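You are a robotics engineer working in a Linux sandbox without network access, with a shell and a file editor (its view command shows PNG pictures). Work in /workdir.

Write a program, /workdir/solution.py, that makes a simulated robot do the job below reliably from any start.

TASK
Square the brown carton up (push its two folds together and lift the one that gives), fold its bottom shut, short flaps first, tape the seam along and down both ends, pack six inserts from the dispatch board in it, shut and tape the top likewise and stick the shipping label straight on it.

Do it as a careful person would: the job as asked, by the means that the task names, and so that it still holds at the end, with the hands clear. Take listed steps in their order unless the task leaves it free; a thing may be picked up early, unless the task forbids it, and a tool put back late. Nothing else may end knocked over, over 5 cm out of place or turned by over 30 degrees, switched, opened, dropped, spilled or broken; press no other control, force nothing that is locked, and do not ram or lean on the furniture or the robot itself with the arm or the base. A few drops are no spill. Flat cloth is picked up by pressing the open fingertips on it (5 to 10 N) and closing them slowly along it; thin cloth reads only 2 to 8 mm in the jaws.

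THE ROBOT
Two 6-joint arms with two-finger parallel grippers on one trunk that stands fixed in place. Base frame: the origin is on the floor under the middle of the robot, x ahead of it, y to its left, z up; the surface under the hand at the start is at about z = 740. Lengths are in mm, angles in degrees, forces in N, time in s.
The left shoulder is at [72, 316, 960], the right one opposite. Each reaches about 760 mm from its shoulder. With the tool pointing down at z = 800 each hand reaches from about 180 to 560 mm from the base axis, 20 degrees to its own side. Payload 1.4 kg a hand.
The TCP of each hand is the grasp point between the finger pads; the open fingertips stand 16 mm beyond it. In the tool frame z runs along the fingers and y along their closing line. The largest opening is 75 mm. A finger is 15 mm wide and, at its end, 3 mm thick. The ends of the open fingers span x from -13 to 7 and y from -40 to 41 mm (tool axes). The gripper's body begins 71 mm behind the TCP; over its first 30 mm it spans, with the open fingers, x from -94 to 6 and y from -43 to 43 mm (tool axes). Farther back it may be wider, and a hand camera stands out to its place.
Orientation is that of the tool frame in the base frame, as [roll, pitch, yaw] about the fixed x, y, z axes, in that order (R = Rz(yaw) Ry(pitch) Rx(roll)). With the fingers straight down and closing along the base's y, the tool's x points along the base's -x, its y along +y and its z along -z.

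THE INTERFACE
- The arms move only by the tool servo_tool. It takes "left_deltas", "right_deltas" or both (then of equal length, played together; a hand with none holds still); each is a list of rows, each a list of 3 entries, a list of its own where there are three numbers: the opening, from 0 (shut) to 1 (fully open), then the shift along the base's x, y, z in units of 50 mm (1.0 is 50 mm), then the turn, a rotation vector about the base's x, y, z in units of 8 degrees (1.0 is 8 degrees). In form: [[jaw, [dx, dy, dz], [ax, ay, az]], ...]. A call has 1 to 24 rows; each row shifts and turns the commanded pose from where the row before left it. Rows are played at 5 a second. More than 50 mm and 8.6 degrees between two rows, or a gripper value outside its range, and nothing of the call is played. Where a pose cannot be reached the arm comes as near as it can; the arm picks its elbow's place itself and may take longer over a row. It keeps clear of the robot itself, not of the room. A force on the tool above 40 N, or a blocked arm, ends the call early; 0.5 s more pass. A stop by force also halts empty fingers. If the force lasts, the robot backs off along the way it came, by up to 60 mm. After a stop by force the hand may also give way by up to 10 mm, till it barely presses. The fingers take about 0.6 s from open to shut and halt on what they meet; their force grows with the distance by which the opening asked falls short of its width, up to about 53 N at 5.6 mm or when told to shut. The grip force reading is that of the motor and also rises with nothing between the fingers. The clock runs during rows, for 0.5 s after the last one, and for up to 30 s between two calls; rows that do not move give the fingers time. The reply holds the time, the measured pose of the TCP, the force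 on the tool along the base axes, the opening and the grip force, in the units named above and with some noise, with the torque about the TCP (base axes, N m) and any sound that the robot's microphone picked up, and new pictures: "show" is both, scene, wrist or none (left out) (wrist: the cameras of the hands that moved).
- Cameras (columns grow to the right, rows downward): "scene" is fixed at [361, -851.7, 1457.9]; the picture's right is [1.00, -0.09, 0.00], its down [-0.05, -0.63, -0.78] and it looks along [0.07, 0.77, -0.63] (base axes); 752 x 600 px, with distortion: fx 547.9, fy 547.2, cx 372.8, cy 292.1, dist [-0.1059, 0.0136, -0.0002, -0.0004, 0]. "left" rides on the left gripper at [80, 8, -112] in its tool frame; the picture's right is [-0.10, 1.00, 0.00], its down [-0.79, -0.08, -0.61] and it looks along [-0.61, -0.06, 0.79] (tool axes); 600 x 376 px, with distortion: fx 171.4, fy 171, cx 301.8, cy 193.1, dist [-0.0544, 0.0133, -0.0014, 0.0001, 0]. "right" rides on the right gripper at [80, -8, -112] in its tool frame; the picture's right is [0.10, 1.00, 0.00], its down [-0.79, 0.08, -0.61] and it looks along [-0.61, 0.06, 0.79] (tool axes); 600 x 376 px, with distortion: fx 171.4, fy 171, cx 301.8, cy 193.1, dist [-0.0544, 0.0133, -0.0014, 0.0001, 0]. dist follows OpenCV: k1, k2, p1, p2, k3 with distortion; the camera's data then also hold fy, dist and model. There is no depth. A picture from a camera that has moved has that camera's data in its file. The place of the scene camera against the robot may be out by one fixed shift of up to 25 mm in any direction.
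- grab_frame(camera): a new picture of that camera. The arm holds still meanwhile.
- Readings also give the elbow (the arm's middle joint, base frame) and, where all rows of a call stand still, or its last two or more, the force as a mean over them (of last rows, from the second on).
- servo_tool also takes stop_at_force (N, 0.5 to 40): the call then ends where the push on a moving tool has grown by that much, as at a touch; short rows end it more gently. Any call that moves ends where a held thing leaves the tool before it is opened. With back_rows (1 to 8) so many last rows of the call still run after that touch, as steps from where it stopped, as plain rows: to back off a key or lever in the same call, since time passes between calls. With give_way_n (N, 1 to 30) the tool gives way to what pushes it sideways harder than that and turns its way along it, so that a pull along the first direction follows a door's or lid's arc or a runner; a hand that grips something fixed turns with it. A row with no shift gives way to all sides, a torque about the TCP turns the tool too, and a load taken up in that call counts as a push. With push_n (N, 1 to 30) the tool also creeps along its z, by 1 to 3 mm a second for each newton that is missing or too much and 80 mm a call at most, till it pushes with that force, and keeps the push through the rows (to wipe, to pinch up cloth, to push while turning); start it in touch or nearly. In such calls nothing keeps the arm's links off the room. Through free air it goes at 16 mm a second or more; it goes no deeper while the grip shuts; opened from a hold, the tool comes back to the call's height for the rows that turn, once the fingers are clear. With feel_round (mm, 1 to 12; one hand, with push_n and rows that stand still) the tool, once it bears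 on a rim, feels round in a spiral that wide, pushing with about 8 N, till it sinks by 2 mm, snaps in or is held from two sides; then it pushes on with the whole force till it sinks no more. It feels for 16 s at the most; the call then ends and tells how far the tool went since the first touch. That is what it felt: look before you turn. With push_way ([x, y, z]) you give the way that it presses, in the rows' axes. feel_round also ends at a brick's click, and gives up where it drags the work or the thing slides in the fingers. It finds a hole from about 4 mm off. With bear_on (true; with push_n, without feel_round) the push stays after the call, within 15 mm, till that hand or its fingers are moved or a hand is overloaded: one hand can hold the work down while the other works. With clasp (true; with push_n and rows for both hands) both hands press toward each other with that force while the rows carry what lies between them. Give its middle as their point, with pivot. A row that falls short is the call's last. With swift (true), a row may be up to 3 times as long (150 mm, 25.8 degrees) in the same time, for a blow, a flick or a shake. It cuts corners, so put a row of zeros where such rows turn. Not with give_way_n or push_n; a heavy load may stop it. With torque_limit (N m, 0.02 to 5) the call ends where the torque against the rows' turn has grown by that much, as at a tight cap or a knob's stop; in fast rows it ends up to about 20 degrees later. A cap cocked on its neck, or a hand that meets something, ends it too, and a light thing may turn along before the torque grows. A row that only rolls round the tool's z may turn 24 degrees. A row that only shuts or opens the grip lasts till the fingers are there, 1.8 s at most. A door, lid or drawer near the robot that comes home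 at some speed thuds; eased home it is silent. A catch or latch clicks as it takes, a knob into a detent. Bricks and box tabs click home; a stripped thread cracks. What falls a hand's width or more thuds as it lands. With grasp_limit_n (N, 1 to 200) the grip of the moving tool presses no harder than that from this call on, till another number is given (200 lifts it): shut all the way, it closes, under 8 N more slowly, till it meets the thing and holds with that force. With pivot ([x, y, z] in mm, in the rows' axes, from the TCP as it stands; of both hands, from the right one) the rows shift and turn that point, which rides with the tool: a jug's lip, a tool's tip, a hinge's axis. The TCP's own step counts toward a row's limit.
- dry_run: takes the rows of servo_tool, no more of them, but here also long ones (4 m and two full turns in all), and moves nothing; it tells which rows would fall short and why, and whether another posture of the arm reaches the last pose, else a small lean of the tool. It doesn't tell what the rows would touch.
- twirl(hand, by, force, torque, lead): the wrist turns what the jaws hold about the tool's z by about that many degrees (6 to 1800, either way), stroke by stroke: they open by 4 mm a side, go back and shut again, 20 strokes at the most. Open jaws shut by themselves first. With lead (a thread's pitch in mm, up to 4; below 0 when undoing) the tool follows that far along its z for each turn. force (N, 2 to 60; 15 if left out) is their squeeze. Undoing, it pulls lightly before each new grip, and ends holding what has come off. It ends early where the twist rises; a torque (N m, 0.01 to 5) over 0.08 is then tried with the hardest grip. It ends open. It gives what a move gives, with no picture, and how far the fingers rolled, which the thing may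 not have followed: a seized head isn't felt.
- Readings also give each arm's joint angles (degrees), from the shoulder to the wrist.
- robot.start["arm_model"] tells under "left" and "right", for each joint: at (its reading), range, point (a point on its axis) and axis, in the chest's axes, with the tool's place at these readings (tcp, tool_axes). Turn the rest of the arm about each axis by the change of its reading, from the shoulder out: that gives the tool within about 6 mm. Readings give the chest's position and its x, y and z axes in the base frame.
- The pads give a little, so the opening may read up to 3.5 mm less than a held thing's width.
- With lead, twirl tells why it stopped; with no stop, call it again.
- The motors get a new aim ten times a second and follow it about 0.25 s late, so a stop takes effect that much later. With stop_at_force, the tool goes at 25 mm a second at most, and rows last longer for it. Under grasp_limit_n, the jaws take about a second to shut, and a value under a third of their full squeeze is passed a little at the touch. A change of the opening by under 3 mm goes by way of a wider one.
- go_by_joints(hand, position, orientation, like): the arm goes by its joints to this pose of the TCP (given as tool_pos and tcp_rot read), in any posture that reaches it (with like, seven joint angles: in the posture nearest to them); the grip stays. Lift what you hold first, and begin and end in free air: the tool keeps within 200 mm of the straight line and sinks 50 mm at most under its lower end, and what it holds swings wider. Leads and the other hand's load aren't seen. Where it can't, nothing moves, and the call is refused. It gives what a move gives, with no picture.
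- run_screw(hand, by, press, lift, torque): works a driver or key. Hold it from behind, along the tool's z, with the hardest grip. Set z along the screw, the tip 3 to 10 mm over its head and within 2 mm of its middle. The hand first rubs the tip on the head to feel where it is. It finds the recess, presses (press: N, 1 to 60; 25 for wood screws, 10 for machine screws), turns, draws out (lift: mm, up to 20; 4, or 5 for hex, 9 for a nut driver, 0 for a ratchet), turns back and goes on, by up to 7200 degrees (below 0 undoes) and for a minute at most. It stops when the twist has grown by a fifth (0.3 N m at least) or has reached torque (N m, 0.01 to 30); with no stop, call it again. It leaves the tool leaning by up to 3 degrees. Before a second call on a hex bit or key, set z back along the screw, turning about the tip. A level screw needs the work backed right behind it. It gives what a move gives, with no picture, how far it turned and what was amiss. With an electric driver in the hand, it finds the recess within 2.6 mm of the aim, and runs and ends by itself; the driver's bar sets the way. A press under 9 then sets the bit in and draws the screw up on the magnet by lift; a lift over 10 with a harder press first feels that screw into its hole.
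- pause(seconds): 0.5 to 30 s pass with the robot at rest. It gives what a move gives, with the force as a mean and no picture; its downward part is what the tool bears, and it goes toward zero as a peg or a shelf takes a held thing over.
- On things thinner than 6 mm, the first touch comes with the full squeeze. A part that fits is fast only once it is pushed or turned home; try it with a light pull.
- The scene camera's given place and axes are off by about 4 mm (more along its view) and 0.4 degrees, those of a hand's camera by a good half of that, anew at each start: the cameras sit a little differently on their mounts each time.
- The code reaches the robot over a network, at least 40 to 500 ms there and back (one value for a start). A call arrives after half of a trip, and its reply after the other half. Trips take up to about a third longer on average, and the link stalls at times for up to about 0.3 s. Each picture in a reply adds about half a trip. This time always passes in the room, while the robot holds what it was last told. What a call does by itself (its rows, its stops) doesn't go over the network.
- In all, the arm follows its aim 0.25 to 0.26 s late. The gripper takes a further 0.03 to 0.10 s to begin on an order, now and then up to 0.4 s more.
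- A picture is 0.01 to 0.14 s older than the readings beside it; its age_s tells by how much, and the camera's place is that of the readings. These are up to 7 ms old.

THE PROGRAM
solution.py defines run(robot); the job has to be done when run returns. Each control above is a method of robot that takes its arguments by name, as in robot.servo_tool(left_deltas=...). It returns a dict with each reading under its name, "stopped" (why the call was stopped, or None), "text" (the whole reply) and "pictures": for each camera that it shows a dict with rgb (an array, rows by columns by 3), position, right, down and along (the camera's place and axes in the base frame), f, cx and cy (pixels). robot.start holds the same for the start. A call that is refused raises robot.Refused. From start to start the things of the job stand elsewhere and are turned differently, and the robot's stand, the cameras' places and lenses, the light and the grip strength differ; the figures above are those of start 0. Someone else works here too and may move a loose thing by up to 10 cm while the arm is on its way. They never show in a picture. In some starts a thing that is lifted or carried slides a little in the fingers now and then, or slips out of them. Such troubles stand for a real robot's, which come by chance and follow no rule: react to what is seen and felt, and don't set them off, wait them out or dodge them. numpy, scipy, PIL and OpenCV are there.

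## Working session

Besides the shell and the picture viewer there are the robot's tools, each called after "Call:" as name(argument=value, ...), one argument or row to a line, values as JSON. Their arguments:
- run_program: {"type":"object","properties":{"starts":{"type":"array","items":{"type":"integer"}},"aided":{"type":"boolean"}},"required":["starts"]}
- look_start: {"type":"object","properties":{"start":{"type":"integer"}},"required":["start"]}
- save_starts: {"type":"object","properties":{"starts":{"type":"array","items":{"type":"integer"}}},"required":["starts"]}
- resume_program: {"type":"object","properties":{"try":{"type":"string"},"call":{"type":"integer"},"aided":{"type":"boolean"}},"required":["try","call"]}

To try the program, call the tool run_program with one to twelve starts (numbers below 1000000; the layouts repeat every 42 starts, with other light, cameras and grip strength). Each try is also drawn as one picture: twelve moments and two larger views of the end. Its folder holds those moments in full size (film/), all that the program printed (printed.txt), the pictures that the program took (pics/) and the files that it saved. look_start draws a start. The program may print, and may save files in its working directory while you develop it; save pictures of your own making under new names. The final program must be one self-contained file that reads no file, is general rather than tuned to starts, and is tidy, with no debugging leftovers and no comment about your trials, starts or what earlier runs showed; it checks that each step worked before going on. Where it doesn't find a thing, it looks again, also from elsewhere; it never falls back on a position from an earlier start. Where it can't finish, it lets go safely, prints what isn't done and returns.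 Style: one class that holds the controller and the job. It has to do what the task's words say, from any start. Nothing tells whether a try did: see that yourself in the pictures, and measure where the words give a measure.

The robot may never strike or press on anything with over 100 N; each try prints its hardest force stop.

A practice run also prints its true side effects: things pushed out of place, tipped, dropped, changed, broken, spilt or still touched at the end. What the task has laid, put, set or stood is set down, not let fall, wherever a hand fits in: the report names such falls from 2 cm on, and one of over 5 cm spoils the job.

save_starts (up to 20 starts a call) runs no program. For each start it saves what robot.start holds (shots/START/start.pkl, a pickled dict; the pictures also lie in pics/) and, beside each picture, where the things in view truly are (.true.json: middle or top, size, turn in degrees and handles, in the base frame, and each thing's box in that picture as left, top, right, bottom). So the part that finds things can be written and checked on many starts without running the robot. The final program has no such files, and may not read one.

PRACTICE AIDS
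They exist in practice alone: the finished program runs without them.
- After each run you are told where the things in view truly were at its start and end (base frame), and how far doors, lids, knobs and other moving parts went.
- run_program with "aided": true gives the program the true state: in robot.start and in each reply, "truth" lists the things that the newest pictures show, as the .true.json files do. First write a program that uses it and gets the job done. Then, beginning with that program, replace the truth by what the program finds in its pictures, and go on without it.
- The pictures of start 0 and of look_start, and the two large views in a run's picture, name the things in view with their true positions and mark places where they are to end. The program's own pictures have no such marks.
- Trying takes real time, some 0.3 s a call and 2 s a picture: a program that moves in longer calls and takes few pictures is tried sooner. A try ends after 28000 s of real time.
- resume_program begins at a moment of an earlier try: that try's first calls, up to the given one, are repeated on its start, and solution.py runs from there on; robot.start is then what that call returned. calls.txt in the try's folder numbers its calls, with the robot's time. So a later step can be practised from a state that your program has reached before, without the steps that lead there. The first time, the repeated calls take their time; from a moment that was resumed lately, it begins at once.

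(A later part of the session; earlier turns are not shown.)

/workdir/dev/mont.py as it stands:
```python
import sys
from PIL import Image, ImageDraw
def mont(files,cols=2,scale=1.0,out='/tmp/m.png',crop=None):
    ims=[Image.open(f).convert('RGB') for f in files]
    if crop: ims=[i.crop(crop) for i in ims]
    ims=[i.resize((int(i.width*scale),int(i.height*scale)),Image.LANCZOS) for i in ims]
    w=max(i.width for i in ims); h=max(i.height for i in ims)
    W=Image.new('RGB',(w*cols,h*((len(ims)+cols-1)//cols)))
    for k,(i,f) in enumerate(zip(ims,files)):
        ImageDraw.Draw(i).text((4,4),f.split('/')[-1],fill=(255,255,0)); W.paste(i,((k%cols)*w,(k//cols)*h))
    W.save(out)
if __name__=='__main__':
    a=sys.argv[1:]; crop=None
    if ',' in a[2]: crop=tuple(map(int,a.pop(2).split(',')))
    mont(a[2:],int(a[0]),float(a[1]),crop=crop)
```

```bash
cd /workdir; for d in runs/070_*; do echo "# $d"; grep -E "^T[0-9]|clasp|Error" $d/log.txt | sed 's/  */ /g; s/\.\([] ]\)/\1/g; s/\[ /[/g' | cut -c1-170; done
```

```text
# runs/070_start122
 choose clasp the carton [55 42 60 0] 1.02
 choose clasp the carton [45 30 60 -90] 0.97
T00 tilt 0 | l tip[366 -15 825] e[-1 1 -2] rel[-23 33 -4] | r tip[354 -325 828] e[-1 1 1] rel[-32 -33 -1] [92, 92]
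T01 tilt 0 | l tip[366 -45 828] e[-1 1 -4] rel[-24 2 -1] | r tip[350 -294 828] e[3 0 1] rel[-36 -3 -1] [92, 92]
T02 tilt 0 | l tip[366 -44 826] e[-1 0 -2] rel[-24 3 -3] | r tip[351 -294 827] e[3 0 2] rel[-36 -3 -2] [91, 91]
T03 tilt 8 | l tip[369 -48 868] e[-4 4 -10] rel[-22 2 5] | r tip[355 -295 863] e[-1 1 1] rel[-24 -3 22] [98, 98]
T04 tilt 27 | l tip[376 -23 913] e[-6 4 -9] rel[-16 3 14] | r tip[363 -268 914] e[-3 -0 -3] rel[-12 -0 35] [102, 102]
T05 tilt 81 | l tip[382 2 944] e[-8 4 -5] rel[7 5 24] | r tip[369 -242 948] e[-2 -2 -2] rel[75 -12 58] [111, 111]
T06 tilt 69 | l tip[379 15 969] e[-0 16 -13] rel[-5 3 29] | r tip[371 -206 972] e[4 -13 -8] rel[78 5 73] [118, 118]
T07 tilt 67 | l tip[384 40 965] e[-1 16 -9] rel[-7 4 29] | r tip[380 -181 973] e[2 -13 -9] rel[76 7 73] [118, 118]
T08 tilt 73 | l tip[384 66 945] e[3 15 -8] rel[-7 7 38] | r tip[387 -156 956] e[2 -13 -11] rel[83 12 61] [118, 118]
T09 tilt 81 | l tip[396 65 925] e[4 16 -8] rel[-3 8 38] | r tip[398 -156 937] e[3 -13 -12] rel[91 12 50] [119, 119]
T10 tilt 90 | l tip[407 62 909] e[1 19 -15] rel[3 5 33] | r tip[406 -157 913] e[4 -12 -11] rel[98 10 37] [120, 120]
T11 tilt 90 | l tip[406 109 907] e[2 7 -5] rel[13 41 31] | r tip[410 -204 912] e[-0 0 -2] rel[96 -42 36] [101, 101]
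# runs/070_start128
 choose clasp the carton [55 42 60 0] 1.03
 choose clasp the carton [55 42 45 -60] 0.93
T00 tilt 0 | l tip[370 -33 824] e[-1 -1 -1] rel[-17 38 -5] | r tip[310 -338 823] e[-1 -1 1] rel[-36 -27 -6] [91, 91]
T01 tilt 0 | l tip[366 -63 825] e[-2 1 -3] rel[-23 6 -4] | r tip[313 -309 823] e[1 -0 0] rel[-34 1 -6] [91, 91]
T02 tilt 0 | l tip[367 -63 825] e[-3 0 -3] rel[-22 6 -4] | r tip[312 -308 822] e[2 -1 1] rel[-34 2 -7] [91, 91]
T03 tilt 13 | l tip[369 -63 863] e[-4 1 -5] rel[-20 5 6] | r tip[316 -310 858] e[-2 1 1] rel[-32 0 2] [91, 91]
T04 tilt 38 | l tip[377 -41 907] e[-9 1 -3] rel[-14 6 14] | r tip[332 -288 911] e[-4 -0 -4] rel[-24 -0 18] [91, 91]
T05 tilt 96 | l tip[381 -17 937] e[-7 0 2] rel[11 3 29] | r tip[344 -266 943] e[-2 -1 -1] rel[9 -5 29] [91, 91]
T06 tilt 105 | l tip[384 5 956] e[-6 0 1] rel[14 2 27] | r tip[357 -244 962] e[-1 -1 -1] rel[14 -4 29] [91, 91]
T07 tilt 113 | l tip[387 27 953] e[-5 -1 3] rel[16 2 24] | r tip[371 -223 962] e[-2 -2 -1] rel[18 -4 27] [91, 91]
T08 tilt 109 | l tip[387 49 933] e[-1 -2 4] rel[10 4 24] | r tip[385 -201 946] e[-1 -2 -3] rel[14 -3 29] [91, 91]
T09 tilt 109 | l tip[396 47 920] e[2 0 -3] rel[7 3 24] | r tip[396 -204 925] e[-1 0 -3] rel[12 -5 29] [87, 87]
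T10 tilt 106 | l tip[407 48 905] e[-0 0 -11] rel[10 2 15] | r tip[401 -204 910] e[4 -0 -11] rel[12 -5 20] [86, 86]
T11 tilt 90 | l tip[405 78 904] e[2 5 -2] rel[49 33 28] | r tip[405 -239 909] e[-0 0 -1] rel[58 -40 33] [87, 87]
# runs/070_start141
 choose clasp the carton [55 42 60 0] 1.02
 choose clasp the carton [62 54 45 -90] 0.93
T00 tilt 0 | l tip[388 157 823] e[-0 -1 -0] rel[-20 41 -6] | r tip[336 -149 828] e[-0 -0 0] rel[-37 -24 -1] [91, 91]
T01 tilt 0 | l tip[381 128 821] e[2 -2 1] rel[-29 8 -8] | r tip[335 -119 827] e[5 -1 1] rel[-39 3 -2] [92, 92]
T02 tilt 0 | l tip[381 127 822] e[2 -0 1] rel[-28 6 -7] | r tip[336 -118 827] e[4 -2 1] rel[-37 3 -2] [92, 92]
T03 tilt 13 | l tip[390 126 865] e[-7 -0 -7] rel[-25 6 4] | r tip[341 -117 865] e[-1 -3 -2] rel[-34 2 9] [91, 91]
T04 tilt 34 | l tip[392 121 913] e[-8 0 -8] rel[-20 4 15] | r tip[354 -125 910] e[-4 -1 1] rel[-24 -1 21] [91, 91]
T05 tilt 81 | l tip[393 116 945] e[-8 0 -7] rel[1 2 30] | r tip[364 -131 944] e[-4 -1 2] rel[3 -5 35] [91, 91]
T06 tilt 91 | l tip[393 111 960] e[-7 -1 -4] rel[5 2 29] | r tip[372 -138 962] e[-3 -2 2] rel[8 -5 34] [91, 91]
T07 tilt 100 | l tip[391 106 956] e[-5 -2 0] rel[9 2 27] | r tip[378 -144 961] e[1 -2 2] rel[13 -4 32] [91, 91]
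T08 tilt 108 | l tip[390 100 935] e[-2 -3 2] rel[10 3 26] | r tip[388 -149 946] e[2 -4 -1] rel[16 -3 33] [91, 91]
T09 tilt 108 | l tip[397 98 921] e[3 -1 -4] rel[9 2 26] | r tip[401 -151 928] e[-0 -2 -3] rel[15 -3 33] [90, 90]
T10 tilt 107 | l tip[407 97 912] e[1 -0 -18] rel[10 1 21] | r tip[411 -151 921] e[-1 -2 -19] rel[15 -3 30] [90, 90]
T11 tilt 90 | l tip[408 128 907] e[-0 4 -6] rel[52 32 31] | r tip[411 -185 911] e[-1 -3 -1] rel[58 -38 35] [89, 89]
# runs/070_start153
 choose clasp the carton [55 42 60 0] 1.04
 choose clasp the carton [55 30 60 -90] 0.98
T00 tilt 0 | l tip[421 42 824] e[-0 1 -1] rel[-21 33 -5] | r tip[379 -264 829] e[0 -0 -1] rel[-35 -31 0] [91, 91]
T01 tilt 0 | l tip[417 12 824] e[-0 0 -1] rel[-24 4 -5] | r tip[376 -233 827] e[6 -2 2] rel[-38 0 -2] [91, 91]
T02 tilt 0 | l tip[419 10 826] e[-3 3 -2] rel[-22 2 -3] | r tip[379 -232 827] e[3 -2 2] rel[-35 2 -2] [91, 91]
T03 tilt 13 | l tip[421 10 863] e[-4 3 -5] rel[-20 2 7] | r tip[384 -234 865] e[-2 -1 -2] rel[-32 -0 8] [89, 89]
T04 tilt 34 | l tip[418 27 905] e[-7 1 -1] rel[-16 2 16] | r tip[386 -218 917] e[-3 -2 -6] rel[-25 0 23] [89, 89]
T05 tilt 76 | l tip[412 43 933] e[-7 0 5] rel[1 3 30] | r tip[386 -203 948] e[-1 -2 -3] rel[-0 -2 35] [90, 90]
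T06 tilt 88 | l tip[405 58 955] e[-6 1 1] rel[6 3 30] | r tip[386 -189 968] e[0 -2 -4] rel[8 -2 36] [90, 90]
T07 tilt 100 | l tip[398 74 953] e[-5 -0 3] rel[9 3 28] | r tip[386 -173 968] e[1 -3 -4] rel[13 -2 33] [90, 90]
T08 tilt 107 | l tip[390 88 933] e[-3 -0 4] rel[8 2 28] | r tip[387 -159 950] e[2 -3 -5] rel[16 -2 33] [91, 90]
T09 tilt 106 | l tip[397 88 920] e[3 -0 -3] rel[8 2 27] | r tip[398 -160 931] e[3 -2 -6] rel[14 -3 34] [86, 86]
T10 tilt 103 | l tip[406 87 902] e[3 1 -8] rel[11 -0 14] | r tip[404 -161 915] e[6 -1 -13] rel[13 -4 27] [84, 84]
T11 tilt 90 | l tip[409 120 904] e[-0 3 -2] rel[79 32 28] | r tip[408 -196 912] e[2 -1 -2] rel[83 -39 36] [84, 84]
# runs/070_start156
 raise RuntimeError(f"the arm was stopped: {self.reading['stopped']}")
RuntimeError: the arm was stopped: stopped in row 3 (right hand): the arm was blocked (hand on something outside); the commanded pose is now the measured one
# runs/070_start167
 choose clasp the carton [55 42 60 0] 1.03
 choose clasp the carton [55 42 45 -90] 1.02
T00 tilt 0 | l tip[420 41 823] e[-2 1 -1] rel[-26 32 -6] | r tip[421 -269 826] e[1 1 2] rel[-34 -35 -3] [90, 90]
T01 tilt 0 | l tip[423 11 826] e[-3 1 -3] rel[-24 2 -3] | r tip[418 -237 826] e[4 -0 2] rel[-37 -4 -3] [90, 90]
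T02 tilt 0 | l tip[424 11 826] e[-4 1 -3] rel[-23 1 -3] | r tip[417 -236 824] e[4 -2 4] rel[-37 -3 -5] [90, 90]
T03 tilt 13 | l tip[426 10 863] e[-6 2 -6] rel[-21 2 6] | r tip[422 -237 861] e[-0 -0 2] rel[-34 -3 4] [88, 88]
T04 tilt 38 | l tip[422 25 908] e[-7 2 -3] rel[-17 2 15] | r tip[418 -222 913] e[-1 -0 -2] rel[-26 -2 20] [88, 88]
T05 tilt 89 | l tip[420 41 938] e[-8 2 0] rel[8 3 28] | r tip[414 -207 947] e[-1 -0 -1] rel[3 -2 35] [88, 88]
T06 tilt 99 | l tip[415 56 956] e[-8 2 1] rel[12 4 26] | r tip[410 -192 969] e[-1 0 -5] rel[9 -1 34] [88, 88]
T07 tilt 109 | l tip[407 72 952] e[-4 1 3] rel[12 3 22] | r tip[405 -176 969] e[-0 -1 -5] rel[14 -1 33] [88, 88]
T08 tilt 109 | l tip[400 88 933] e[-2 1 4] rel[10 3 22] | r tip[400 -160 951] e[1 -1 -6] rel[12 -1 35] [88, 88]
T09 tilt 110 | l tip[410 88 919] e[1 1 -2] rel[10 3 22] | r tip[413 -160 931] e[0 -1 -6] rel[12 -1 34] [85, 85]
T10 tilt 109 | l tip[421 88 905] e[-1 1 -11] rel[11 2 13] | r tip[422 -159 918] e[-0 -1 -16] rel[11 -1 26] [84, 84]
T11 tilt 54 | l tip[420 118 905] e[-0 6 -3] rel[157 35 49] | r tip[422 -195 914] e[-0 -1 -4] rel[167 -35 58] [84, 84]
```

```bash
cd /workdir; python3 dev/mont.py 2 1.3 150,80,650,420 runs/070_start122/t0[2345].png; for d in runs/06[89]_start*; do echo -n "$(basename $d | cut -c10-) "; sed -n '/checkpoint s05/,/checkpoint s06/p' $d/log.txt | grep -E "clasp|true" | sed 's/  */ /g; s/choose clasp the carton//; s/true/T/; s/\.\([] ]\)/\1/g; s/\[ /[/g; s/ [a-z][BTW]=[-0-9]*//g; s/\([0-9]\)\.[0-9]*/\1/g' | tr '\n' '|' | cut -c1-260; echo; done | grep "|"; grep -E "lag|!|choose|shove|look" runs/070_start156/log.txt | cut -c1-200
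```

```text
101  T [426 -31 876 156] tilt 90|  [55 42 60 -30] 1|  [45 54 45 -30] 0| T [413 -19 863 -88] tilt 88|  [55 54 60 0] 1|  [55 42 60 -30] 1| T [396 1 793 1] tilt 90|
106  T [419 -12 876 151 ] tilt 90|  [55 42 60 -60] 1|  [45 42 60 0] 0| T [425 -20 863 -182] tilt 88|  [55 42 60 0] 1|  [55 54 60 0] 1| T [393 12 792 -180] tilt 90|
122  T [380 -103 876 133] tilt 90|  [55 42 60 -60] 1|  [35 54 60 30] -0| T [388 -24 863 -172] tilt 88|  [55 54 60 -60] 1|  [55 42 60 -30] 1| T [397 -13 792 -183] tilt 90|
86  T [425 -62 876 155] tilt 90|  [55 42 60 -30] 1|  [45 54 45 -30] 0| T [427 -43 863 -178] tilt 88|  [55 42 60 0] 1|  [55 42 60 0] 1| T [397 -43 793 0] tilt 90|
87  T [452 -54 876 -205 ] tilt 90|  [55 42 60 -30] 1|  [45 54 45 -60] 0| T [419 -17 863 -177] tilt 88|  [55 54 60 0] 1|  [55 42 60 0] 1| T [392 7 792 -177] tilt 90|
88  T [457 -30 876 154] tilt 90|  [55 42 60 -30] 1|  [45 42 60 -30] 0| T [447 -17 863 -179] tilt 88|  [55 42 60 0] 1|  [55 42 60 -30] 1| T [382 16 793 -181] tilt 90|
89  T [425 -31 876 153] tilt 90|  [55 42 60 -30] 1|  [45 54 45 0] 0| T [373 -20 863 -174] tilt 88|  [55 54 60 -60] 0|  [55 54 60 0] 1| T [398 9 792 -180] tilt 90|
91  T [429 -52 876 153] tilt 90|  [55 42 60 -30] 1|  [45 54 45 -30] 0| T [424 -19 863 -181] tilt 88|  [55 42 60 0] 1|  [55 54 60 0] 1| T [394 11 792 -179] tilt 90|
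92  T [420 -43 876 152] tilt 90|  [55 42 60 -30] 1|  [45 54 45 0] 0| T [415 -19 863 -181] tilt 88|  [55 42 60 0] 1|  [55 54 60 0] 1| T [397 10 792 -178] tilt 90|
94  T [470 -23 876 161 ] tilt 90|  [55 42 60 -30] 1|  [62 42 60 -90] 0| T [443 -9 863 -181] tilt 88|  [55 42 60 0] 1|  [55 42 60 -30] 1| T [438 12 793 -179] tilt 90|
96  T [419 -29 876 -206] tilt 90|  [55 42 60 -30] 1|  [45 54 45 0] 0| T [400 -20 863 -179 ] tilt 88|  [55 54 60 0] 1|  [55 54 60 0] 1| T [387 3 792 -178] tilt 90|
128  T [419 -93 876 148] tilt 90|  [55 42 60 -30] 1|  [35 42 60 30] 0| T [422 -40 863 -172] tilt 88|  [55 54 60 0] 1|  [55 42 60 -30] 1| T [399 -42 793 -1] tilt 90|
139  T [427 -24 876 153] tilt 90|  [55 42 60 -30] 1|  [45 54 45 0] 0| T [396 -16 863 -181] tilt 88|  [55 54 60 0] 1|  [55 54 60 -30] 1| T [406 13 792 -183] tilt 90|
141  T [431 -43 876 -209] tilt 90|  [55 42 60 -30] 1|  [45 54 45 -30] 0| T [415 -18 863 -184] tilt 88|  [55 42 60 0] 1|  [55 54 60 0] 1| T [394 12 793 -1] tilt 90|
144  T [416 -109 876 141] tilt 90|  [55 42 60 -30] 1|  [35 42 60 30] 0| T [322 -54 863 -172] tilt 88|  [55 70 0 0] 1|  [55 70 0 -30] 1| T [416 -47 863 -181] tilt 88|  [55 42 60 0] 1|  [55 54 60 0] 1| T [379 -50 793 1] tilt 90|
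146  T [426 -47 876 -207] tilt 90|  [55 42 60 -30] 1|  [45 54 45 0] 0| T [331 -22 863 -177] tilt 88|  [55 42 60 0] 1|  [55 42 60 0] 1| T [304 -2 863 -167] tilt 88|  [55 85 0 0] 1|  [55 70 0 0] 1| T [429 -19 863 -182] tilt 88|  [55 42 60 0] 1|  [55 54 60 0] 1| T [3
150  T [432 -105 876 146] tilt 90|  [55 42 60 -30] 1|  [35 42 60 30] 0| T [375 -31 863 -174] tilt 88|  [55 54 60 -60] 0|  [55 54 60 0] 1| T [393 -33 792 -177] tilt 90|
159  T [425 -51 876 155] tilt 90|  [55 42 60 -30] 1|  [45 54 45 -30] 0| T [421 -18 863 -179] tilt 88|  [55 42 60 -30] 1|  [55 54 60 0] 1| T [393 10 792 -178] tilt 90|
162  T [426 -29 876 155] tilt 90|  [55 42 60 -30] 1|  [45 54 45 0] 0| T [417 -16 863 -86] tilt 88|  [55 54 60 0] 1|  [55 42 60 0] 1| T [375 11 793 -1] tilt 90|
165  T [423 -31 876 154] tilt 90|  [55 42 60 -30] 1|  [45 54 45 0] 0| T [424 -20 863 -179] tilt 88|  [55 42 60 0] 1|  [55 42 60 0] 1| T [395 12 792 -181 ] tilt 90|
   look carton [475.3  -0.3  80.4   2.2   0.    0.    0.    0.    0.    0.    0.    0. ] 0.48
   shove [475.3  -0.3  80.4] [445.1   1.6  90. ] -1.7450045337133773 17.797865050726898
   choose slide the carton [115.  25.  85.] 1.06
   choose slide the carton [115.  25.  70.] 1.06
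    [77] lag ('l', [74, 14], array([ 22.,  37., 106.,  20.,  70., -71.]), array([1., 2., 3., 8., 0., 2.]), 1) ('r', [99, 19], array([ 22.,  31., 124.,  -4.,  74., -71.]), array([ 1.,  2.,  3., 13., -1
  [77] ! ['stopped in row 1 (right hand): the arm was blocked (hand on something outside); the commanded pose is now the measured one']
    [78] lag ('l', [72, 14], array([ 22.,  37., 106.,  20.,  70., -71.]), array([ 1.,  2.,  3.,  8., -0.,  2.]), 3) ('r', [97, 19], array([ 22.,  31., 124.,  -4.,  74., -71.]), array([ 1.,  2.,  3., 1
  [78] ! ['stopped in row 3 (right hand): the arm was blocked (hand on something outside); the commanded pose is now the measured one']
    [79] lag ('l', [72, 14], array([ 22.,  37., 106.,  20.,  70., -71.]), array([ 1.,  2.,  3.,  8., -0.,  2.]), 3) ('r', [97, 19], array([ 22.,  31., 124.,  -4.,  74., -71.]), array([ 1.,  2.,  3., 1
  [79] ! ['stopped in row 3 (right hand): the arm was blocked (hand on something outside); the commanded pose is now the measured one']
```

View /tmp/m.png

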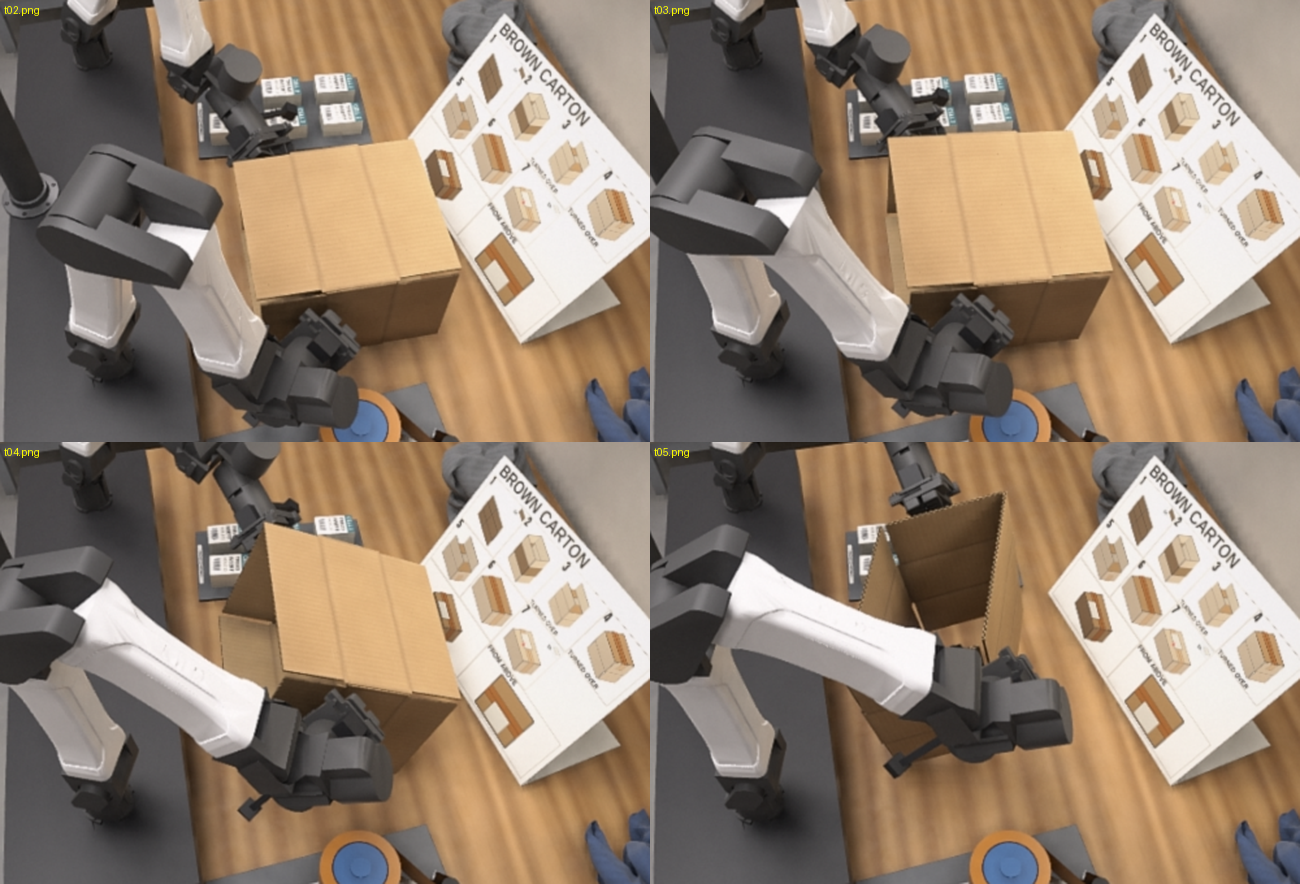

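```bash
cd /workdir; wc -l dev/src/*.py; cat dev/src/55_fold.py
```

```text
    55 dev/src/00_head.py
   166 dev/src/10_geo.py
    88 dev/src/15_shapes.py
   332 dev/src/20_arm.py
   187 dev/src/30_cam.py
   185 dev/src/40_fit.py
   187 dev/src/50_square.py
   213 dev/src/55_fold.py
   113 dev/src/58_pick.py
   164 dev/src/60_tape.py
   107 dev/src/70_pack.py
    94 dev/src/80_label.py
    57 dev/src/90_run.py
     4 dev/src/99_end.py
  1952 total

    # ---------------------------------------------------------------- moving the carton, folding its flaps

    def free_place(self, x, y, yaw, room=25):
        """The place nearest to this one where the standing carton is on the table and clear of the other things."""
        shifts = self.random.uniform(-1, 1, (600, 3)) ** 3 * [130, 130, 0]
        places = shifts + [x, y, yaw]
        lack = (np.maximum(room - self.gap(places, 250, 180), 0)
                + np.maximum(97 + 20 * abs(cos(yaw)) - self.on_table(places), 0))
        return places[np.argmin(np.linalg.norm(shifts, axis=1) + 5 * lack)]

    def tumble(self, posture, place, flaps):
        """Clasps the carton between two fingertips and sets it down at the place in this posture.

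        Held on the near side of its balance point it swings over as it is lifted; held above, it stays as it is.
        """
        square, half = (90, 122) if self.posture == "lying" else (180, 87)
        before, after, over = self.known["carton"], np.r_[place, 90, flaps], posture != self.posture
        hold = (0, 0, 30) if not over else (-60, 0, 2) if posture == "on end" else (-33, 0, -1)
        start = pose(place=balance(self.things["carton"])) @ turn(Z, before[2] - square) @ shift(*hold)
        end = pose(place=balance(carton_parts(after, posture))) @ turn(Z, after[2] - square)
        corners = put(inverse(start), np.vstack([put(frame, sizes * list(itertools.product((-1, 1), repeat=3)))
                                                 for frame, sizes in self.things["carton"]]))
        share = np.array([0, 0, 0, 0, 0.2, 0.4, 0.6, 0.8, 1, 1, 1, 1])
        clear = np.array([0, 0, 0, 35, 35, 35, 35, 35, 35, 15, -8, 0]) * (1 if over else 0.1)
        out = half + np.r_[30, np.zeros(10), 35]
        path = blend(start, end, share) @ shift(-0.6 * share * np.maximum(clear, 0))
        path[:, 2, 3] = TABLE + clear - rotate(turn(Y, 90 * over * share)[:, None], corners)[..., 2].min(1)
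        ways, choices = {}, (((55, 62, 45, 35), (42, 30, 54, 18), (60, 45)) if over else
                             ((45, 55, 35, 25, 15), (70, 85, 55, 40), (0,)))
        for hand in HANDS:
            def way(lean, pitch, sweep, roll):
                return placed(path @ sideways(hand, lean, pitch + sweep * share) @ turn(Z, hand * roll),
                              TIP + np.multiply.outer(cos(roll), HEEL - TIP), put(path, np.outer(hand * out, Y)))

            ways[hand] = way(*self.choose("clasp the carton", lambda *o: self.touching(hand, way(*o), 0, 1),
                                          *choices, (0, 30, -30, -60, 60, -90)))
        self.approach(ways)
        self.rivals = [(self.posture, before), (posture, after)]
        if posture == "on end":
            self.rivals.insert(0, ("upright", after + 80 * np.eye(12)[0]))
        squeeze = np.array([0] + 9 * [5] + [0])[:, None] * path[1:, :3, 1]
        for rows, step in ((slice(0, 2), 6), (slice(2, 8), 12), (slice(8, 11), 9)):
            self.move({h: ways[h][1:][rows] for h in HANDS},
                      {h: (0.7 * Z * (clear[1:, None] > 0) - h * squeeze)[rows] for h in HANDS}, step=step)
        self.posture = posture
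        self.note("carton", after)

    def at_flap(self, flap, angles, reach, tool, point=HEEL, off=0, along=0):
        """Poses of the shut fingers on a flap's outer face, so far from its crease; and the flap's axes.

        The tool's turn is given as if the flap's crease ran along x.
        """
        values = self.known["carton"] + np.multiply.outer(angles - self.known["carton"][4 + flap], np.eye(12)[4 + flap])
        frame = carton_parts(values, self.posture)[4 + flap][0]
        tool = turn(Z, self.known["carton"][2] - (90 if flap % 2 else 180)) @ tool
        return placed(tool, point, put(frame, stack(along, 2 + off, reach - FLAP / 2))), frame

    def fold_short_flaps(self, furthest):
        """Presses both short flaps in at once, far enough for them to stay down."""
        flap = {LEFT: 1, RIGHT: 3}

        def way(hand, pitch, off=0):
            angles = np.r_[np.linspace(min(self.known["carton"][4 + flap[hand]], 50), furthest, 11), furthest]
            lean = np.interp(angles, (0, 40, 90, 120, 140, 160), (50, 42, 38, 33, 24, 11))
            return self.at_flap(flap[hand], angles, 66, sideways(hand, lean, pitch),
                                HEEL + np.outer(np.interp(angles, (60, 120), (0, 1)), TOE - HEEL), off)

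        pitch = {h: self.choose("fold a short flap", lambda p: self.rating(h, way(h, p)[0], 0, ignore=("carton",)),
                                (88, 78, 68, 58, 98))[0] for h in HANDS}
        self.approach({h: way(h, pitch[h], 30)[0] for h in HANDS})
        self.move({h: way(h, pitch[h])[0][0] for h in HANDS}, step=12, rest=False)
        self.track(*({h: way(h, pitch[h])[i] for h in HANDS} for i in (0, 1)), -2 * Y, 9)
        self.move({h: way(h, pitch[h])[0][[9, 8, 7, 6, 4, 2, 1]] for h in HANDS}, step=15)
        self.expect(flaps=self.known["carton"][4:8] * [1, 0, 1, 0] + [0, 85, 0, 85])

    def drag(self, place, flaps=None):
        """Pinches a standing long flap and slides the carton round by it. Leaves the flap leaning out, clear of the short ones."""
        places = level(np.linspace(self.known["carton"][:3], place, 7))
        path = places[np.r_[0, 0:7, 6, 6]] @ inverse(places[0])
        bent = shift(z=-FLAP / 2) @ turn(X, -12 * (np.arange(10) > 7)) @ shift(z=FLAP + np.r_[35, -20, 7 * [-17], 35])

        def way(flap, along, tilt, about):
            frames = np.array([frame for frame, _ in self.things["carton"][4:8]])
            return path @ frames[flap.astype(int)] @ bent @ shift(along) @ turn(Y, 180 + tilt) @ turn(Z, about)

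        flaps = flaps or [flap for flap in (0, 2) if self.known["carton"][4 + flap] < self.known["carton"][6 - flap] + 20]
        found = {h: self.best(lambda *o: self.touching(h, way(*o), 0.7, 1),
                              flaps, (0, 35, -35, 70, -70), (0, 20, -20, 38, -38, 50, -50), (0, 180))
                 for h in HANDS if not self.load[h]}
        hand = max(found, key=lambda h: found[h][0])
        print("   choose drag", hand, found[hand][1], round(found[hand][0], 2))  # DEBUG
        poses = way(*found[hand][1])
        self.approach({hand: poses}, {hand: 0.7})
        self.move({hand: poses[1]}, step=15)
        self.grip(hand, 0)
        if self.opening(hand) < 1:
            self.grip(hand, 0.7)
            return self.move({hand: poses[0]})
        if not np.allclose(places[0], places[-1]):
            self.track({hand: poses[np.r_[2:8, 7]]}, {hand: places}, 0 * Z, 5, free=(1, 1, 0))
        self.move({hand: poses[7:9]}, step=12)
        self.grip(hand, 0.7)
        self.move({hand: poses[9]})
        self.expect(place)
        if place[2] > 225:
            values = self.known["carton"]
            self.note("carton", np.r_[values[:4] - [0, 0, 180, 0], np.roll(values[4:].reshape(2, 4), 2, 1).ravel()])

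    def fold_long_flap(self, hand):
        """Folds the long flap on a hand's side down once, so that it leans inward. The other hand steadies the carton."""
        flap, hands = 1 + hand, HANDS if hand == LEFT else (RIGHT,)
        along = self.hold_flap() if hand == RIGHT else 0
        angles = np.linspace(min(self.known["carton"][4 + flap], 30), 99, 9)

        def way(h, pitch, lean, off=0):
            if h == hand:
                return self.at_flap(flap, angles, 64, sideways(h, lean - angles / 13, pitch), off=off, along=along)
            return self.at_flap(0, 0 * angles, -18, sideways(h, lean, pitch), off=off)

        grip = {h: self.choose("fold a long flap", lambda *o: self.rating(h, way(h, *o)[0], 0, ignore=("carton",)),
                               (58, 45, 70, 32, 82), (55, 45, 35)) for h in hands}
        self.approach({h: way(h, *grip[h], 25)[0][:1] for h in hands})
        self.move({h: way(h, *grip[h])[0][0] for h in hands}, step=10, rest=False)
        self.track(*({h: way(h, *grip[h])[i] for h in hands} for i in (0, 1)), -1.5 * Y, 7)
        self.move({h: way(h, *grip[h], 22)[0][[7, 5, 2]] for h in hands}, step=18)
        if hand == RIGHT:
            self.let_flap_go()
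        self.expect(flaps=np.where(np.arange(4) == flap, 45, self.known["carton"][4:8]))

    def fold_over_short_flaps(self):
        """The right hand lies across both short flaps, which would jam a long one. The left turns the far one in by its corner."""
        values, near = self.known["carton"], self.things["carton"][4]
        carton, angles = carton_frame(values, self.posture), np.r_[values[6], np.linspace(values[6], 54, 6), 67, 80, 60]
        flaps, half = carton_parts(values + np.outer(angles - values[6], np.eye(12)[6]), self.posture)[6]

        def pinch(tilt, along, about):
            return (flaps @ shift(-along, 0, FLAP / 2 - 18) @ turn(Y, 180 - tilt) @ turn(Z, about)
                    @ shift(z=np.r_[-50, np.zeros(8), -55]))

        def bridge(across, yaw, roll):
            tool = carton @ turn(Z, yaw) @ aligned((cos(48), 0, -sin(48)), Z) @ turn(Z, roll)
            return eased(RIGHT, placed(tool, HEEL, put(carton, stack([25, 55, 55], across, [155, 85, 39]))))

        def rating(hand, ways, *parts):
            return np.minimum(self.rating(hand, ways, 0.1, ignore=("carton",)),
                              self.room(hand, solve(hand, ways), 0, parts=parts).min(-1) / 20 + 0.5)

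        left = pinch(*self.choose("turn a long flap", lambda *o: rating(LEFT, pinch(*o), near),
                                  (60, 70, 50, 78), (98, 88), (180, 0)))
        right = bridge(*self.choose("hold the short flaps", lambda *o: rating(RIGHT, bridge(*o), near, *zip(flaps[3:7], 4 * [half])),
                                    (45, 55, 35, 25), (8, 16, 0, -8), (0, 10, -10, 20, -20)))
        self.approach({LEFT: left, RIGHT: right}, {LEFT: 0.6})
        self.move({LEFT: left[1]}, step=15)
        self.grip(LEFT, 0)
        if self.opening(LEFT) > 1:
            self.move({LEFT: left[[1, 1]], RIGHT: right[1:]}, {h: np.outer((0, -3), Z) for h in HANDS}, step=12)
            self.move({LEFT: left[2:7]}, {LEFT: -3 * Z}, step=14)
            self.move({RIGHT: right[1::-1]}, step=15)
            self.move({LEFT: left[7:9]}, {LEFT: -2 * Z}, step=14)
            self.call("pause", seconds=3)
            self.expect(flaps=(values[4], 86, 45, 86))
            left = left[:7:-1]
        self.grip(LEFT, 0.3)
        self.move({LEFT: left[0]}, step=15)

    def stands_at(self, place, within):
        miss = self.known["carton"][:3] - place
        return max(abs(miss[0]), abs(miss[1]) / 1.5, 3 * abs(wrap(miss[2], 180))) < within

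    def bring(self, place, within):
        """Moves the carton until it is seen at the place. Clasped, it turns less than the hands do."""
        for attempt in range(5):
            if self.stands_at(place, within + 4 * max(attempt - 1, 0)):
                return
            values = self.known["carton"]
            goal = np.r_[place[:2], values[2] - wrap(values[2] - place[2] - 20, 180) - 20]
            if self.posture == "on end" or values[[4, 6]].min() > 30:
                self.tumble(self.posture, goal + [0, 0, bool(attempt) * np.clip(0.6 * (goal[2] - values[2]), -10, 10)], values[4:])
                self.expect(goal)
                self.look_at_carton(flaps=np.where(values[4:8] < 85, 6, 0), place=45)
            else:
                self.drag(goal)
                self.look_at_carton(flaps=np.full(4, 10))
        raise RuntimeError("the carton does not come to its place")

    def fold_shut(self):
        """Folds the short flaps in, and the long ones over them at the place for taping."""
        self.look_at_carton(flaps=np.full(4, 45))
        for attempt in range(4):
            if self.known["carton"][[5, 7]].min() > 65 - 4 * attempt:
                break
            self.bring(self.free_place(425, -22, 90), 25)
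            for flap in (0, 2):
                if self.known["carton"][4 + flap] > (-2 if attempt or self.failures else 4):
                    self.drag(self.known["carton"][:3], [flap])
                    self.look_at_carton(flaps=np.full(4, 10))
            self.fold_short_flaps(160 if self.posture == "on flaps" else 138)
            self.look_at_carton(flaps=(5, 45, 5, 45))
        else:
            raise RuntimeError("the short flaps do not stay down")
        for attempt in range(6):
            right, left = self.known["carton"][[4, 6]] > 30
            if not (right or left) and (attempt or self.posture == "upright"):
                self.bring(self.free_place(435, -25, 90), 22)
                self.fold_over_short_flaps()
            else:
                self.bring(self.taping_place(), 16)
                if right and left:
                    return
                self.fold_long_flap(RIGHT if left else LEFT)
            self.look_at_carton(flaps=(45, 14, 45, 14))
        raise RuntimeError("the long flaps do not stay folded")
```

```bash
cd /workdir; cat dev/src/60_tape.py; cat dev/src/90_run.py
```

```text
    # ---------------------------------------------------------------- taping

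    @staticmethod
    def gun_on(carton, along, up, slope, across=0):
        """Poses of the gun with its roller at these places of the carton and its handle rising by slope."""
        gun = carton @ aligned(Y, stack(-cos(slope), 0, -sin(slope)))
        return placed(gun, ROLLER, put(carton, stack(along, across, up)))

    def rolling(self, *arguments):
        return self.gun_on(*arguments) @ inverse(self.held[RIGHT])

    def taping_place(self):
        """Where the carton should stand for the gun to go round it, with some room for error."""
        along, up, slope = np.transpose([(-160, 75, 85), (-155, 10, 92), (-150, 55, 90), (-50, 110, 66), (115, 75, 45),
                                         (150, 6, 39), (160, 110, 50)])
        aside = np.interp(self.known["taping board"][1], (-345, -305), (0, 25))

        def rating(x, y, yaw):
            y = y + 6 * (yaw - 155) + aside
            place = np.c_[x, y, yaw]
            guns = self.gun_on(carton_frame(stack(x + 12 * np.sign(-along), y, yaw, 90), self.posture), along, up, slope)
            balls = put(guns[..., None, :, :], GUN_BALLS[:, :3])
            room = np.min([box_distance(balls, self.things[name][0]) - GUN_BALLS[:, 3] + spare
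                           for name, spare in (("robot", 25), ("leaflet", 0))], (0, 2, 3))
            return np.min([self.rating(RIGHT, guns @ self.gun_grasp(10, 180), 0.3, ignore=("carton", "gun")), room / 15,
                           self.gap(place, 250, 180) / 20, self.on_table(place) / 20 - 5], 0)

        x, y, yaw = self.best(rating, (430, 415, 445, 400, 460, 475, 490), (-30, -10, -60), (155, 145, 163))[1]
        return np.array([x, y + 6 * (yaw - 155) + aside, yaw])

    def hold_flap(self):
        """The left hand folds the left long flap down and bears on it, to keep the carton in place. Tells how far along."""
        for _ in range(3):
            values = np.tile(self.known["carton"], (4, 1))
            values[:, 6] = np.interp(range(4), (1, 3), (min(values[0, 6], 90), 90))
            carton, flap = carton_frame(values[0], self.posture), carton_parts(values, self.posture)[6][0]
            gun = solve(RIGHT, self.gun_on(carton, np.linspace(-110, 110, 9), ON_TOP, np.linspace(76, 46, 9))
                        @ self.gun_grasp(10, 180))

            def way(along, slope, about):
                tool = carton @ turn(Z, about) @ aligned(stack(0, cos(slope), -sin(slope)), Z)
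                return placed(tool, HEEL, put(flap, stack(-along, 2, -7)) + np.outer((45, 0, 0, 0), Z))

            hold = self.choose("hold the flap", lambda *o: np.minimum(
                self.rating(LEFT, way(*o), 0, ignore=("carton",)),
                self.apart(RIGHT, gun, solve(LEFT, way(*o))[:, 3:]).min(-1) / 11),
                (35, 10, 60, -15), (46, 42, 50), (12, 0, 25, -12))
            poses = way(*hold)
            self.approach({LEFT: poses})
            self.look("carton", (12, 12, 4, 3, 12, 3, 12, 3, 0, 0, 0, 0), (LEFT,), [self.picture(LEFT)])
            if np.linalg.norm(self.known["carton"][:2] - values[0, :2]) < 8 and np.allclose(self.wanted(LEFT), poses[0], atol=1):
                self.move({LEFT: poses[1:]}, {LEFT: np.outer((0, -7, -16), Z)}, step=8)
                self.expect(flaps=np.maximum(self.known["carton"][4:8], (0, 88, 90, 88)))
                return hold[0]
        raise RuntimeError("the carton is not where the hand would hold it")

    def let_flap_go(self):
        self.move({LEFT: [self.wanted(LEFT), shift(z=60) @ self.wanted(LEFT)]})
        self.expect(flaps=np.where(np.arange(4) == 2, max(self.known["carton"][4], 52), self.known["carton"][4:8]))

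    def roll(self, carton, press, *places):
        """Rolls the roller along these places, pressing with this force in the carton's axes. Counts the tape's rips."""
        poses, rips = self.rolling(carton, *places), self.rips
        self.move({RIGHT: poses[0]}, step=8, rest=False)
        self.track({RIGHT: poses}, {RIGHT: np.broadcast_to(carton, poses.shape)}, press, 7, free=press == 0)
        self.move({RIGHT: poses[-1]}, rest=False)
        return self.rips - rips

    def lead(self, carton, *places):
        """Leads the roller through the air."""
        self.move({RIGHT: eased(RIGHT, self.rolling(carton, *np.array(places, float).T), self.point[RIGHT])}, step=15)

    def hover(self, carton, *places):
        """Leads the roller through the air to where it will be set on."""
        self.lead(carton, *places)
        self.settle(RIGHT, within=3.5)
        self.check_gun()

    def seam(self, aside=0):
        """Looks at the held carton, which may slide under the roller. Gives its frame, and where its seam is taped.

        The tape's edges would pass for the seam, so they are masked while the carton is found.
        The tape is redder than the card. Where glare pales it, it still hides the seam's dark line.
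        """
        view, before = self.picture(LEFT), self.known["carton"]
        band = put(carton_frame(before, self.posture), stack(np.arange(-80, 81, 16), 0, 53)) if before[4] > 85 else []
        values, found = self.fit(self.shape("carton"), [self.masked(view, [(*point, 27) for point in band])], before,
                                 np.r_[30, 30, 8, 2, 25 * (before[4] < 85), np.zeros(7)], self.others("carton"))
        print("   glance", values, round(found, 2))  # DEBUG
        if found < 0.55 * SURE:
            raise RuntimeError("the carton has gone from its place")
        self.note("carton", values)
        carton = carton_frame(values, self.posture)
        points = put(carton, stack(np.arange(-108, 109, 8)[:, None], np.r_[-12:13, 45:61], 53))
        colours = np.log(self.sample(view["rgb"], self.pixels(view, points)) + 8.0)
        redness, contrast = colours[..., 0] - colours[..., 1], np.ptp(colours[:, :25, 0], axis=1)
        red = (np.median(redness[:, :25], 1) > np.median(redness[:, 25:]) + 0.045) & (contrast < 1)
        print("   red", "".join("#" if r else "." for r in red), (10 * contrast).round().astype(int))  # DEBUG
        return carton @ shift(0, aside), red | (red.mean() > 0.5) & (contrast < 0.2)

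    def tack(self):
        """Folds the right long flap down with the roller and fixes both flaps with a short piece of tape."""
        for aside in ASIDES:
            carton, taped = self.seam(aside)
            if taped.sum() > 3:
                return self.expect(flaps=np.full(4, 90))
            angles = np.linspace(min(self.known["carton"][4], 70), 90, 4)
            across, up = 88 - 77 * sin(angles) + 14 * cos(angles) - aside * cos(angles), 51 + 77 * cos(angles) + 14 * sin(angles)
            self.travel(RIGHT, self.rolling(carton, -55, up[0] + 25, 66, across[0] + 10))
            self.hover(carton, (-50, up[0] + 8, 70, across[0]))
            self.move({RIGHT: self.rolling(carton, -50, up, 70, across)}, {RIGHT: np.outer((0, -1, -3, -5), Z)},
                      step=8, rest=False)
            if self.roll(carton, -10 * Z, np.linspace(-50, 30, 5), ON_TOP, 70, np.array([3, 0, 0, 0, 0])) > 2:
                self.expect(flaps=(84, 90, 90, 90))
            self.lead(carton, (40, ON_TOP + 25, 70), (-100, ON_TOP + 25, 75), (-160, ON_TOP + 10, 85))
        raise RuntimeError("the long flaps cannot be tacked down")

    def strip(self, aside, rips):
        """Lays what is missing of a strip up the far wall, along the seam and down the near wall.

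        Adds to the rips heard at the two walls. Tells whether the seam is taped all along.
        """
        carton, taped = self.seam(aside)
        self.travel(RIGHT, eased(RIGHT, self.rolling(carton, -160, ON_TOP + 10, 85), self.point[RIGHT]))
        if rips[0] < 2:
            self.hover(carton, (-155, 8, 92), (-ON_WALL - 10, 8, 92))
            rips[0] += self.roll(carton, 6 * X, -ON_WALL, np.array([8, 8, 18, 28, 38]), 92)
            self.lead(carton, (-ON_WALL - 10, 55, 90), (-135, ON_TOP + 12, 82))
            carton = self.seam(aside)[0]
        if not taped.all():
            along = np.r_[-109, np.linspace(-109, 110, 9)]
            self.hover(carton, (-130, ON_TOP + 12, 82), (along[0], ON_TOP + 8, 76))
            self.roll(carton, -9 * Z, along, ON_TOP, 61 - along * 15 / 110)
        self.lead(carton, (115, ON_TOP + 12, 45), (ON_WALL + 15, ON_TOP + 5, 42))
        if rips[1] < 2:
            carton, up = self.seam(aside - 8)[0], np.array([37, 37, 26, 15, 4, 4, 16, 28, 40])
            self.hover(carton, (ON_WALL + 10, ON_TOP, 42), (ON_WALL + 10, up[0], 40))
            rips[1] += self.roll(carton, -6 * X, ON_WALL, up, 38 + up / 18)
            self.lead(carton, (ON_WALL + 15, up[-1], 42))
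        self.lead(carton, (ON_WALL + 25, 90, 48))
        print("   rips", rips)  # DEBUG
        return self.seam()[1].all()

    def tape(self):
        """Tacks the long flaps down and tapes the seam and both ends, going over what is missing again."""
        if self.failures:
            self.look("carton", np.r_[30, 30, 10, 3, 45, 3, 45, 3, np.zeros(4)], HANDS[:1 if self.load[RIGHT] else 2])
            place = self.taping_place()
            if not self.stands_at(place, 30):
                self.rest_gun()
                self.bring(place, 22)
        if not self.load[RIGHT]:
            self.shift_gun(self.gun_rest())
            self.take_gun(180)
        self.hold_flap()
        self.tack()
        rips = np.zeros(2)
        for attempt, aside in enumerate(ASIDES):
            if self.strip(aside, rips) and rips.min() >= 2 - (attempt > 1):
                self.let_flap_go()
                self.park(LEFT)
                return self.rest_gun()
        raise RuntimeError("the tape does not stick all along the seam")

    # ---------------------------------------------------------------- the job

    def find_things(self):
        views = self.tour()
        self.calibrate(views)
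        self.survey(views)
        self.home = self.known["gun"]

    def put_gun_back(self):
        self.rest_gun()
        if self.home is not None:
            self.shift_gun(self.home)

    def withdraw(self):
        """Takes the hands off the work. A hand keeps what it carries."""
        for hand in HANDS:
            with contextlib.suppress(RuntimeError, self.robot.Refused):
                tool = self.wanted(hand)
                if self.load[hand] and self.load[hand][0] and self.opening(hand) < 8:
                    self.lose(hand)
                if not self.load[hand] and self.opening(hand) < 8:
                    self.grip(hand, 0.4 if self.opening(hand) > 1 else 0.15)
                back = 0 if self.load[hand] else 25
                if tool[2, 3] < 1000:
                    self.move({hand: [tool, eased(hand, shift(z=50) @ tool @ shift(z=-back))]}, step=15)
        for hand in sorted(HANDS, key=lambda h: -self.tool(h)[2, 3]):
            with contextlib.suppress(RuntimeError, self.robot.Refused):
                self.park(hand)

    def manage(self, what, step):
        """Tries a step up to five times. Tells whether it worked."""
        self.keep_off(0)
        for self.failures in range(5):
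            try:
                step()
                return True
            except (RuntimeError, self.robot.Refused) as trouble:
                print(f"Trying to {what}: {trouble}.")
                self.withdraw()
        return False

    def steps(self):
        return [("find the things on the bench", self.find_things), ("square the carton up", self.square_up),
                ("stand it up", self.stand_up), ("fold its bottom shut", self.fold_shut), ("tape the bottom", self.tape),
                ("turn it over", self.turn_over), ("pack the inserts", self.pack), ("fold its top shut", self.fold_shut),
                ("tape the top", self.tape), ("put the tape gun back", self.put_gun_back),
                ("take the label", self.take_label), ("stick it on", self.stick_label), ("confirm the label", self.check_label)]

    def run(self):
        steps = self.steps()
        while steps and self.manage(*steps[0]):
            print("Done:", steps.pop(0)[0])
        if steps:
            print("Not done:", ", ".join(what for what, _ in steps))
            self.manage("put the tape gun back", self.put_gun_back)
        self.withdraw()
```

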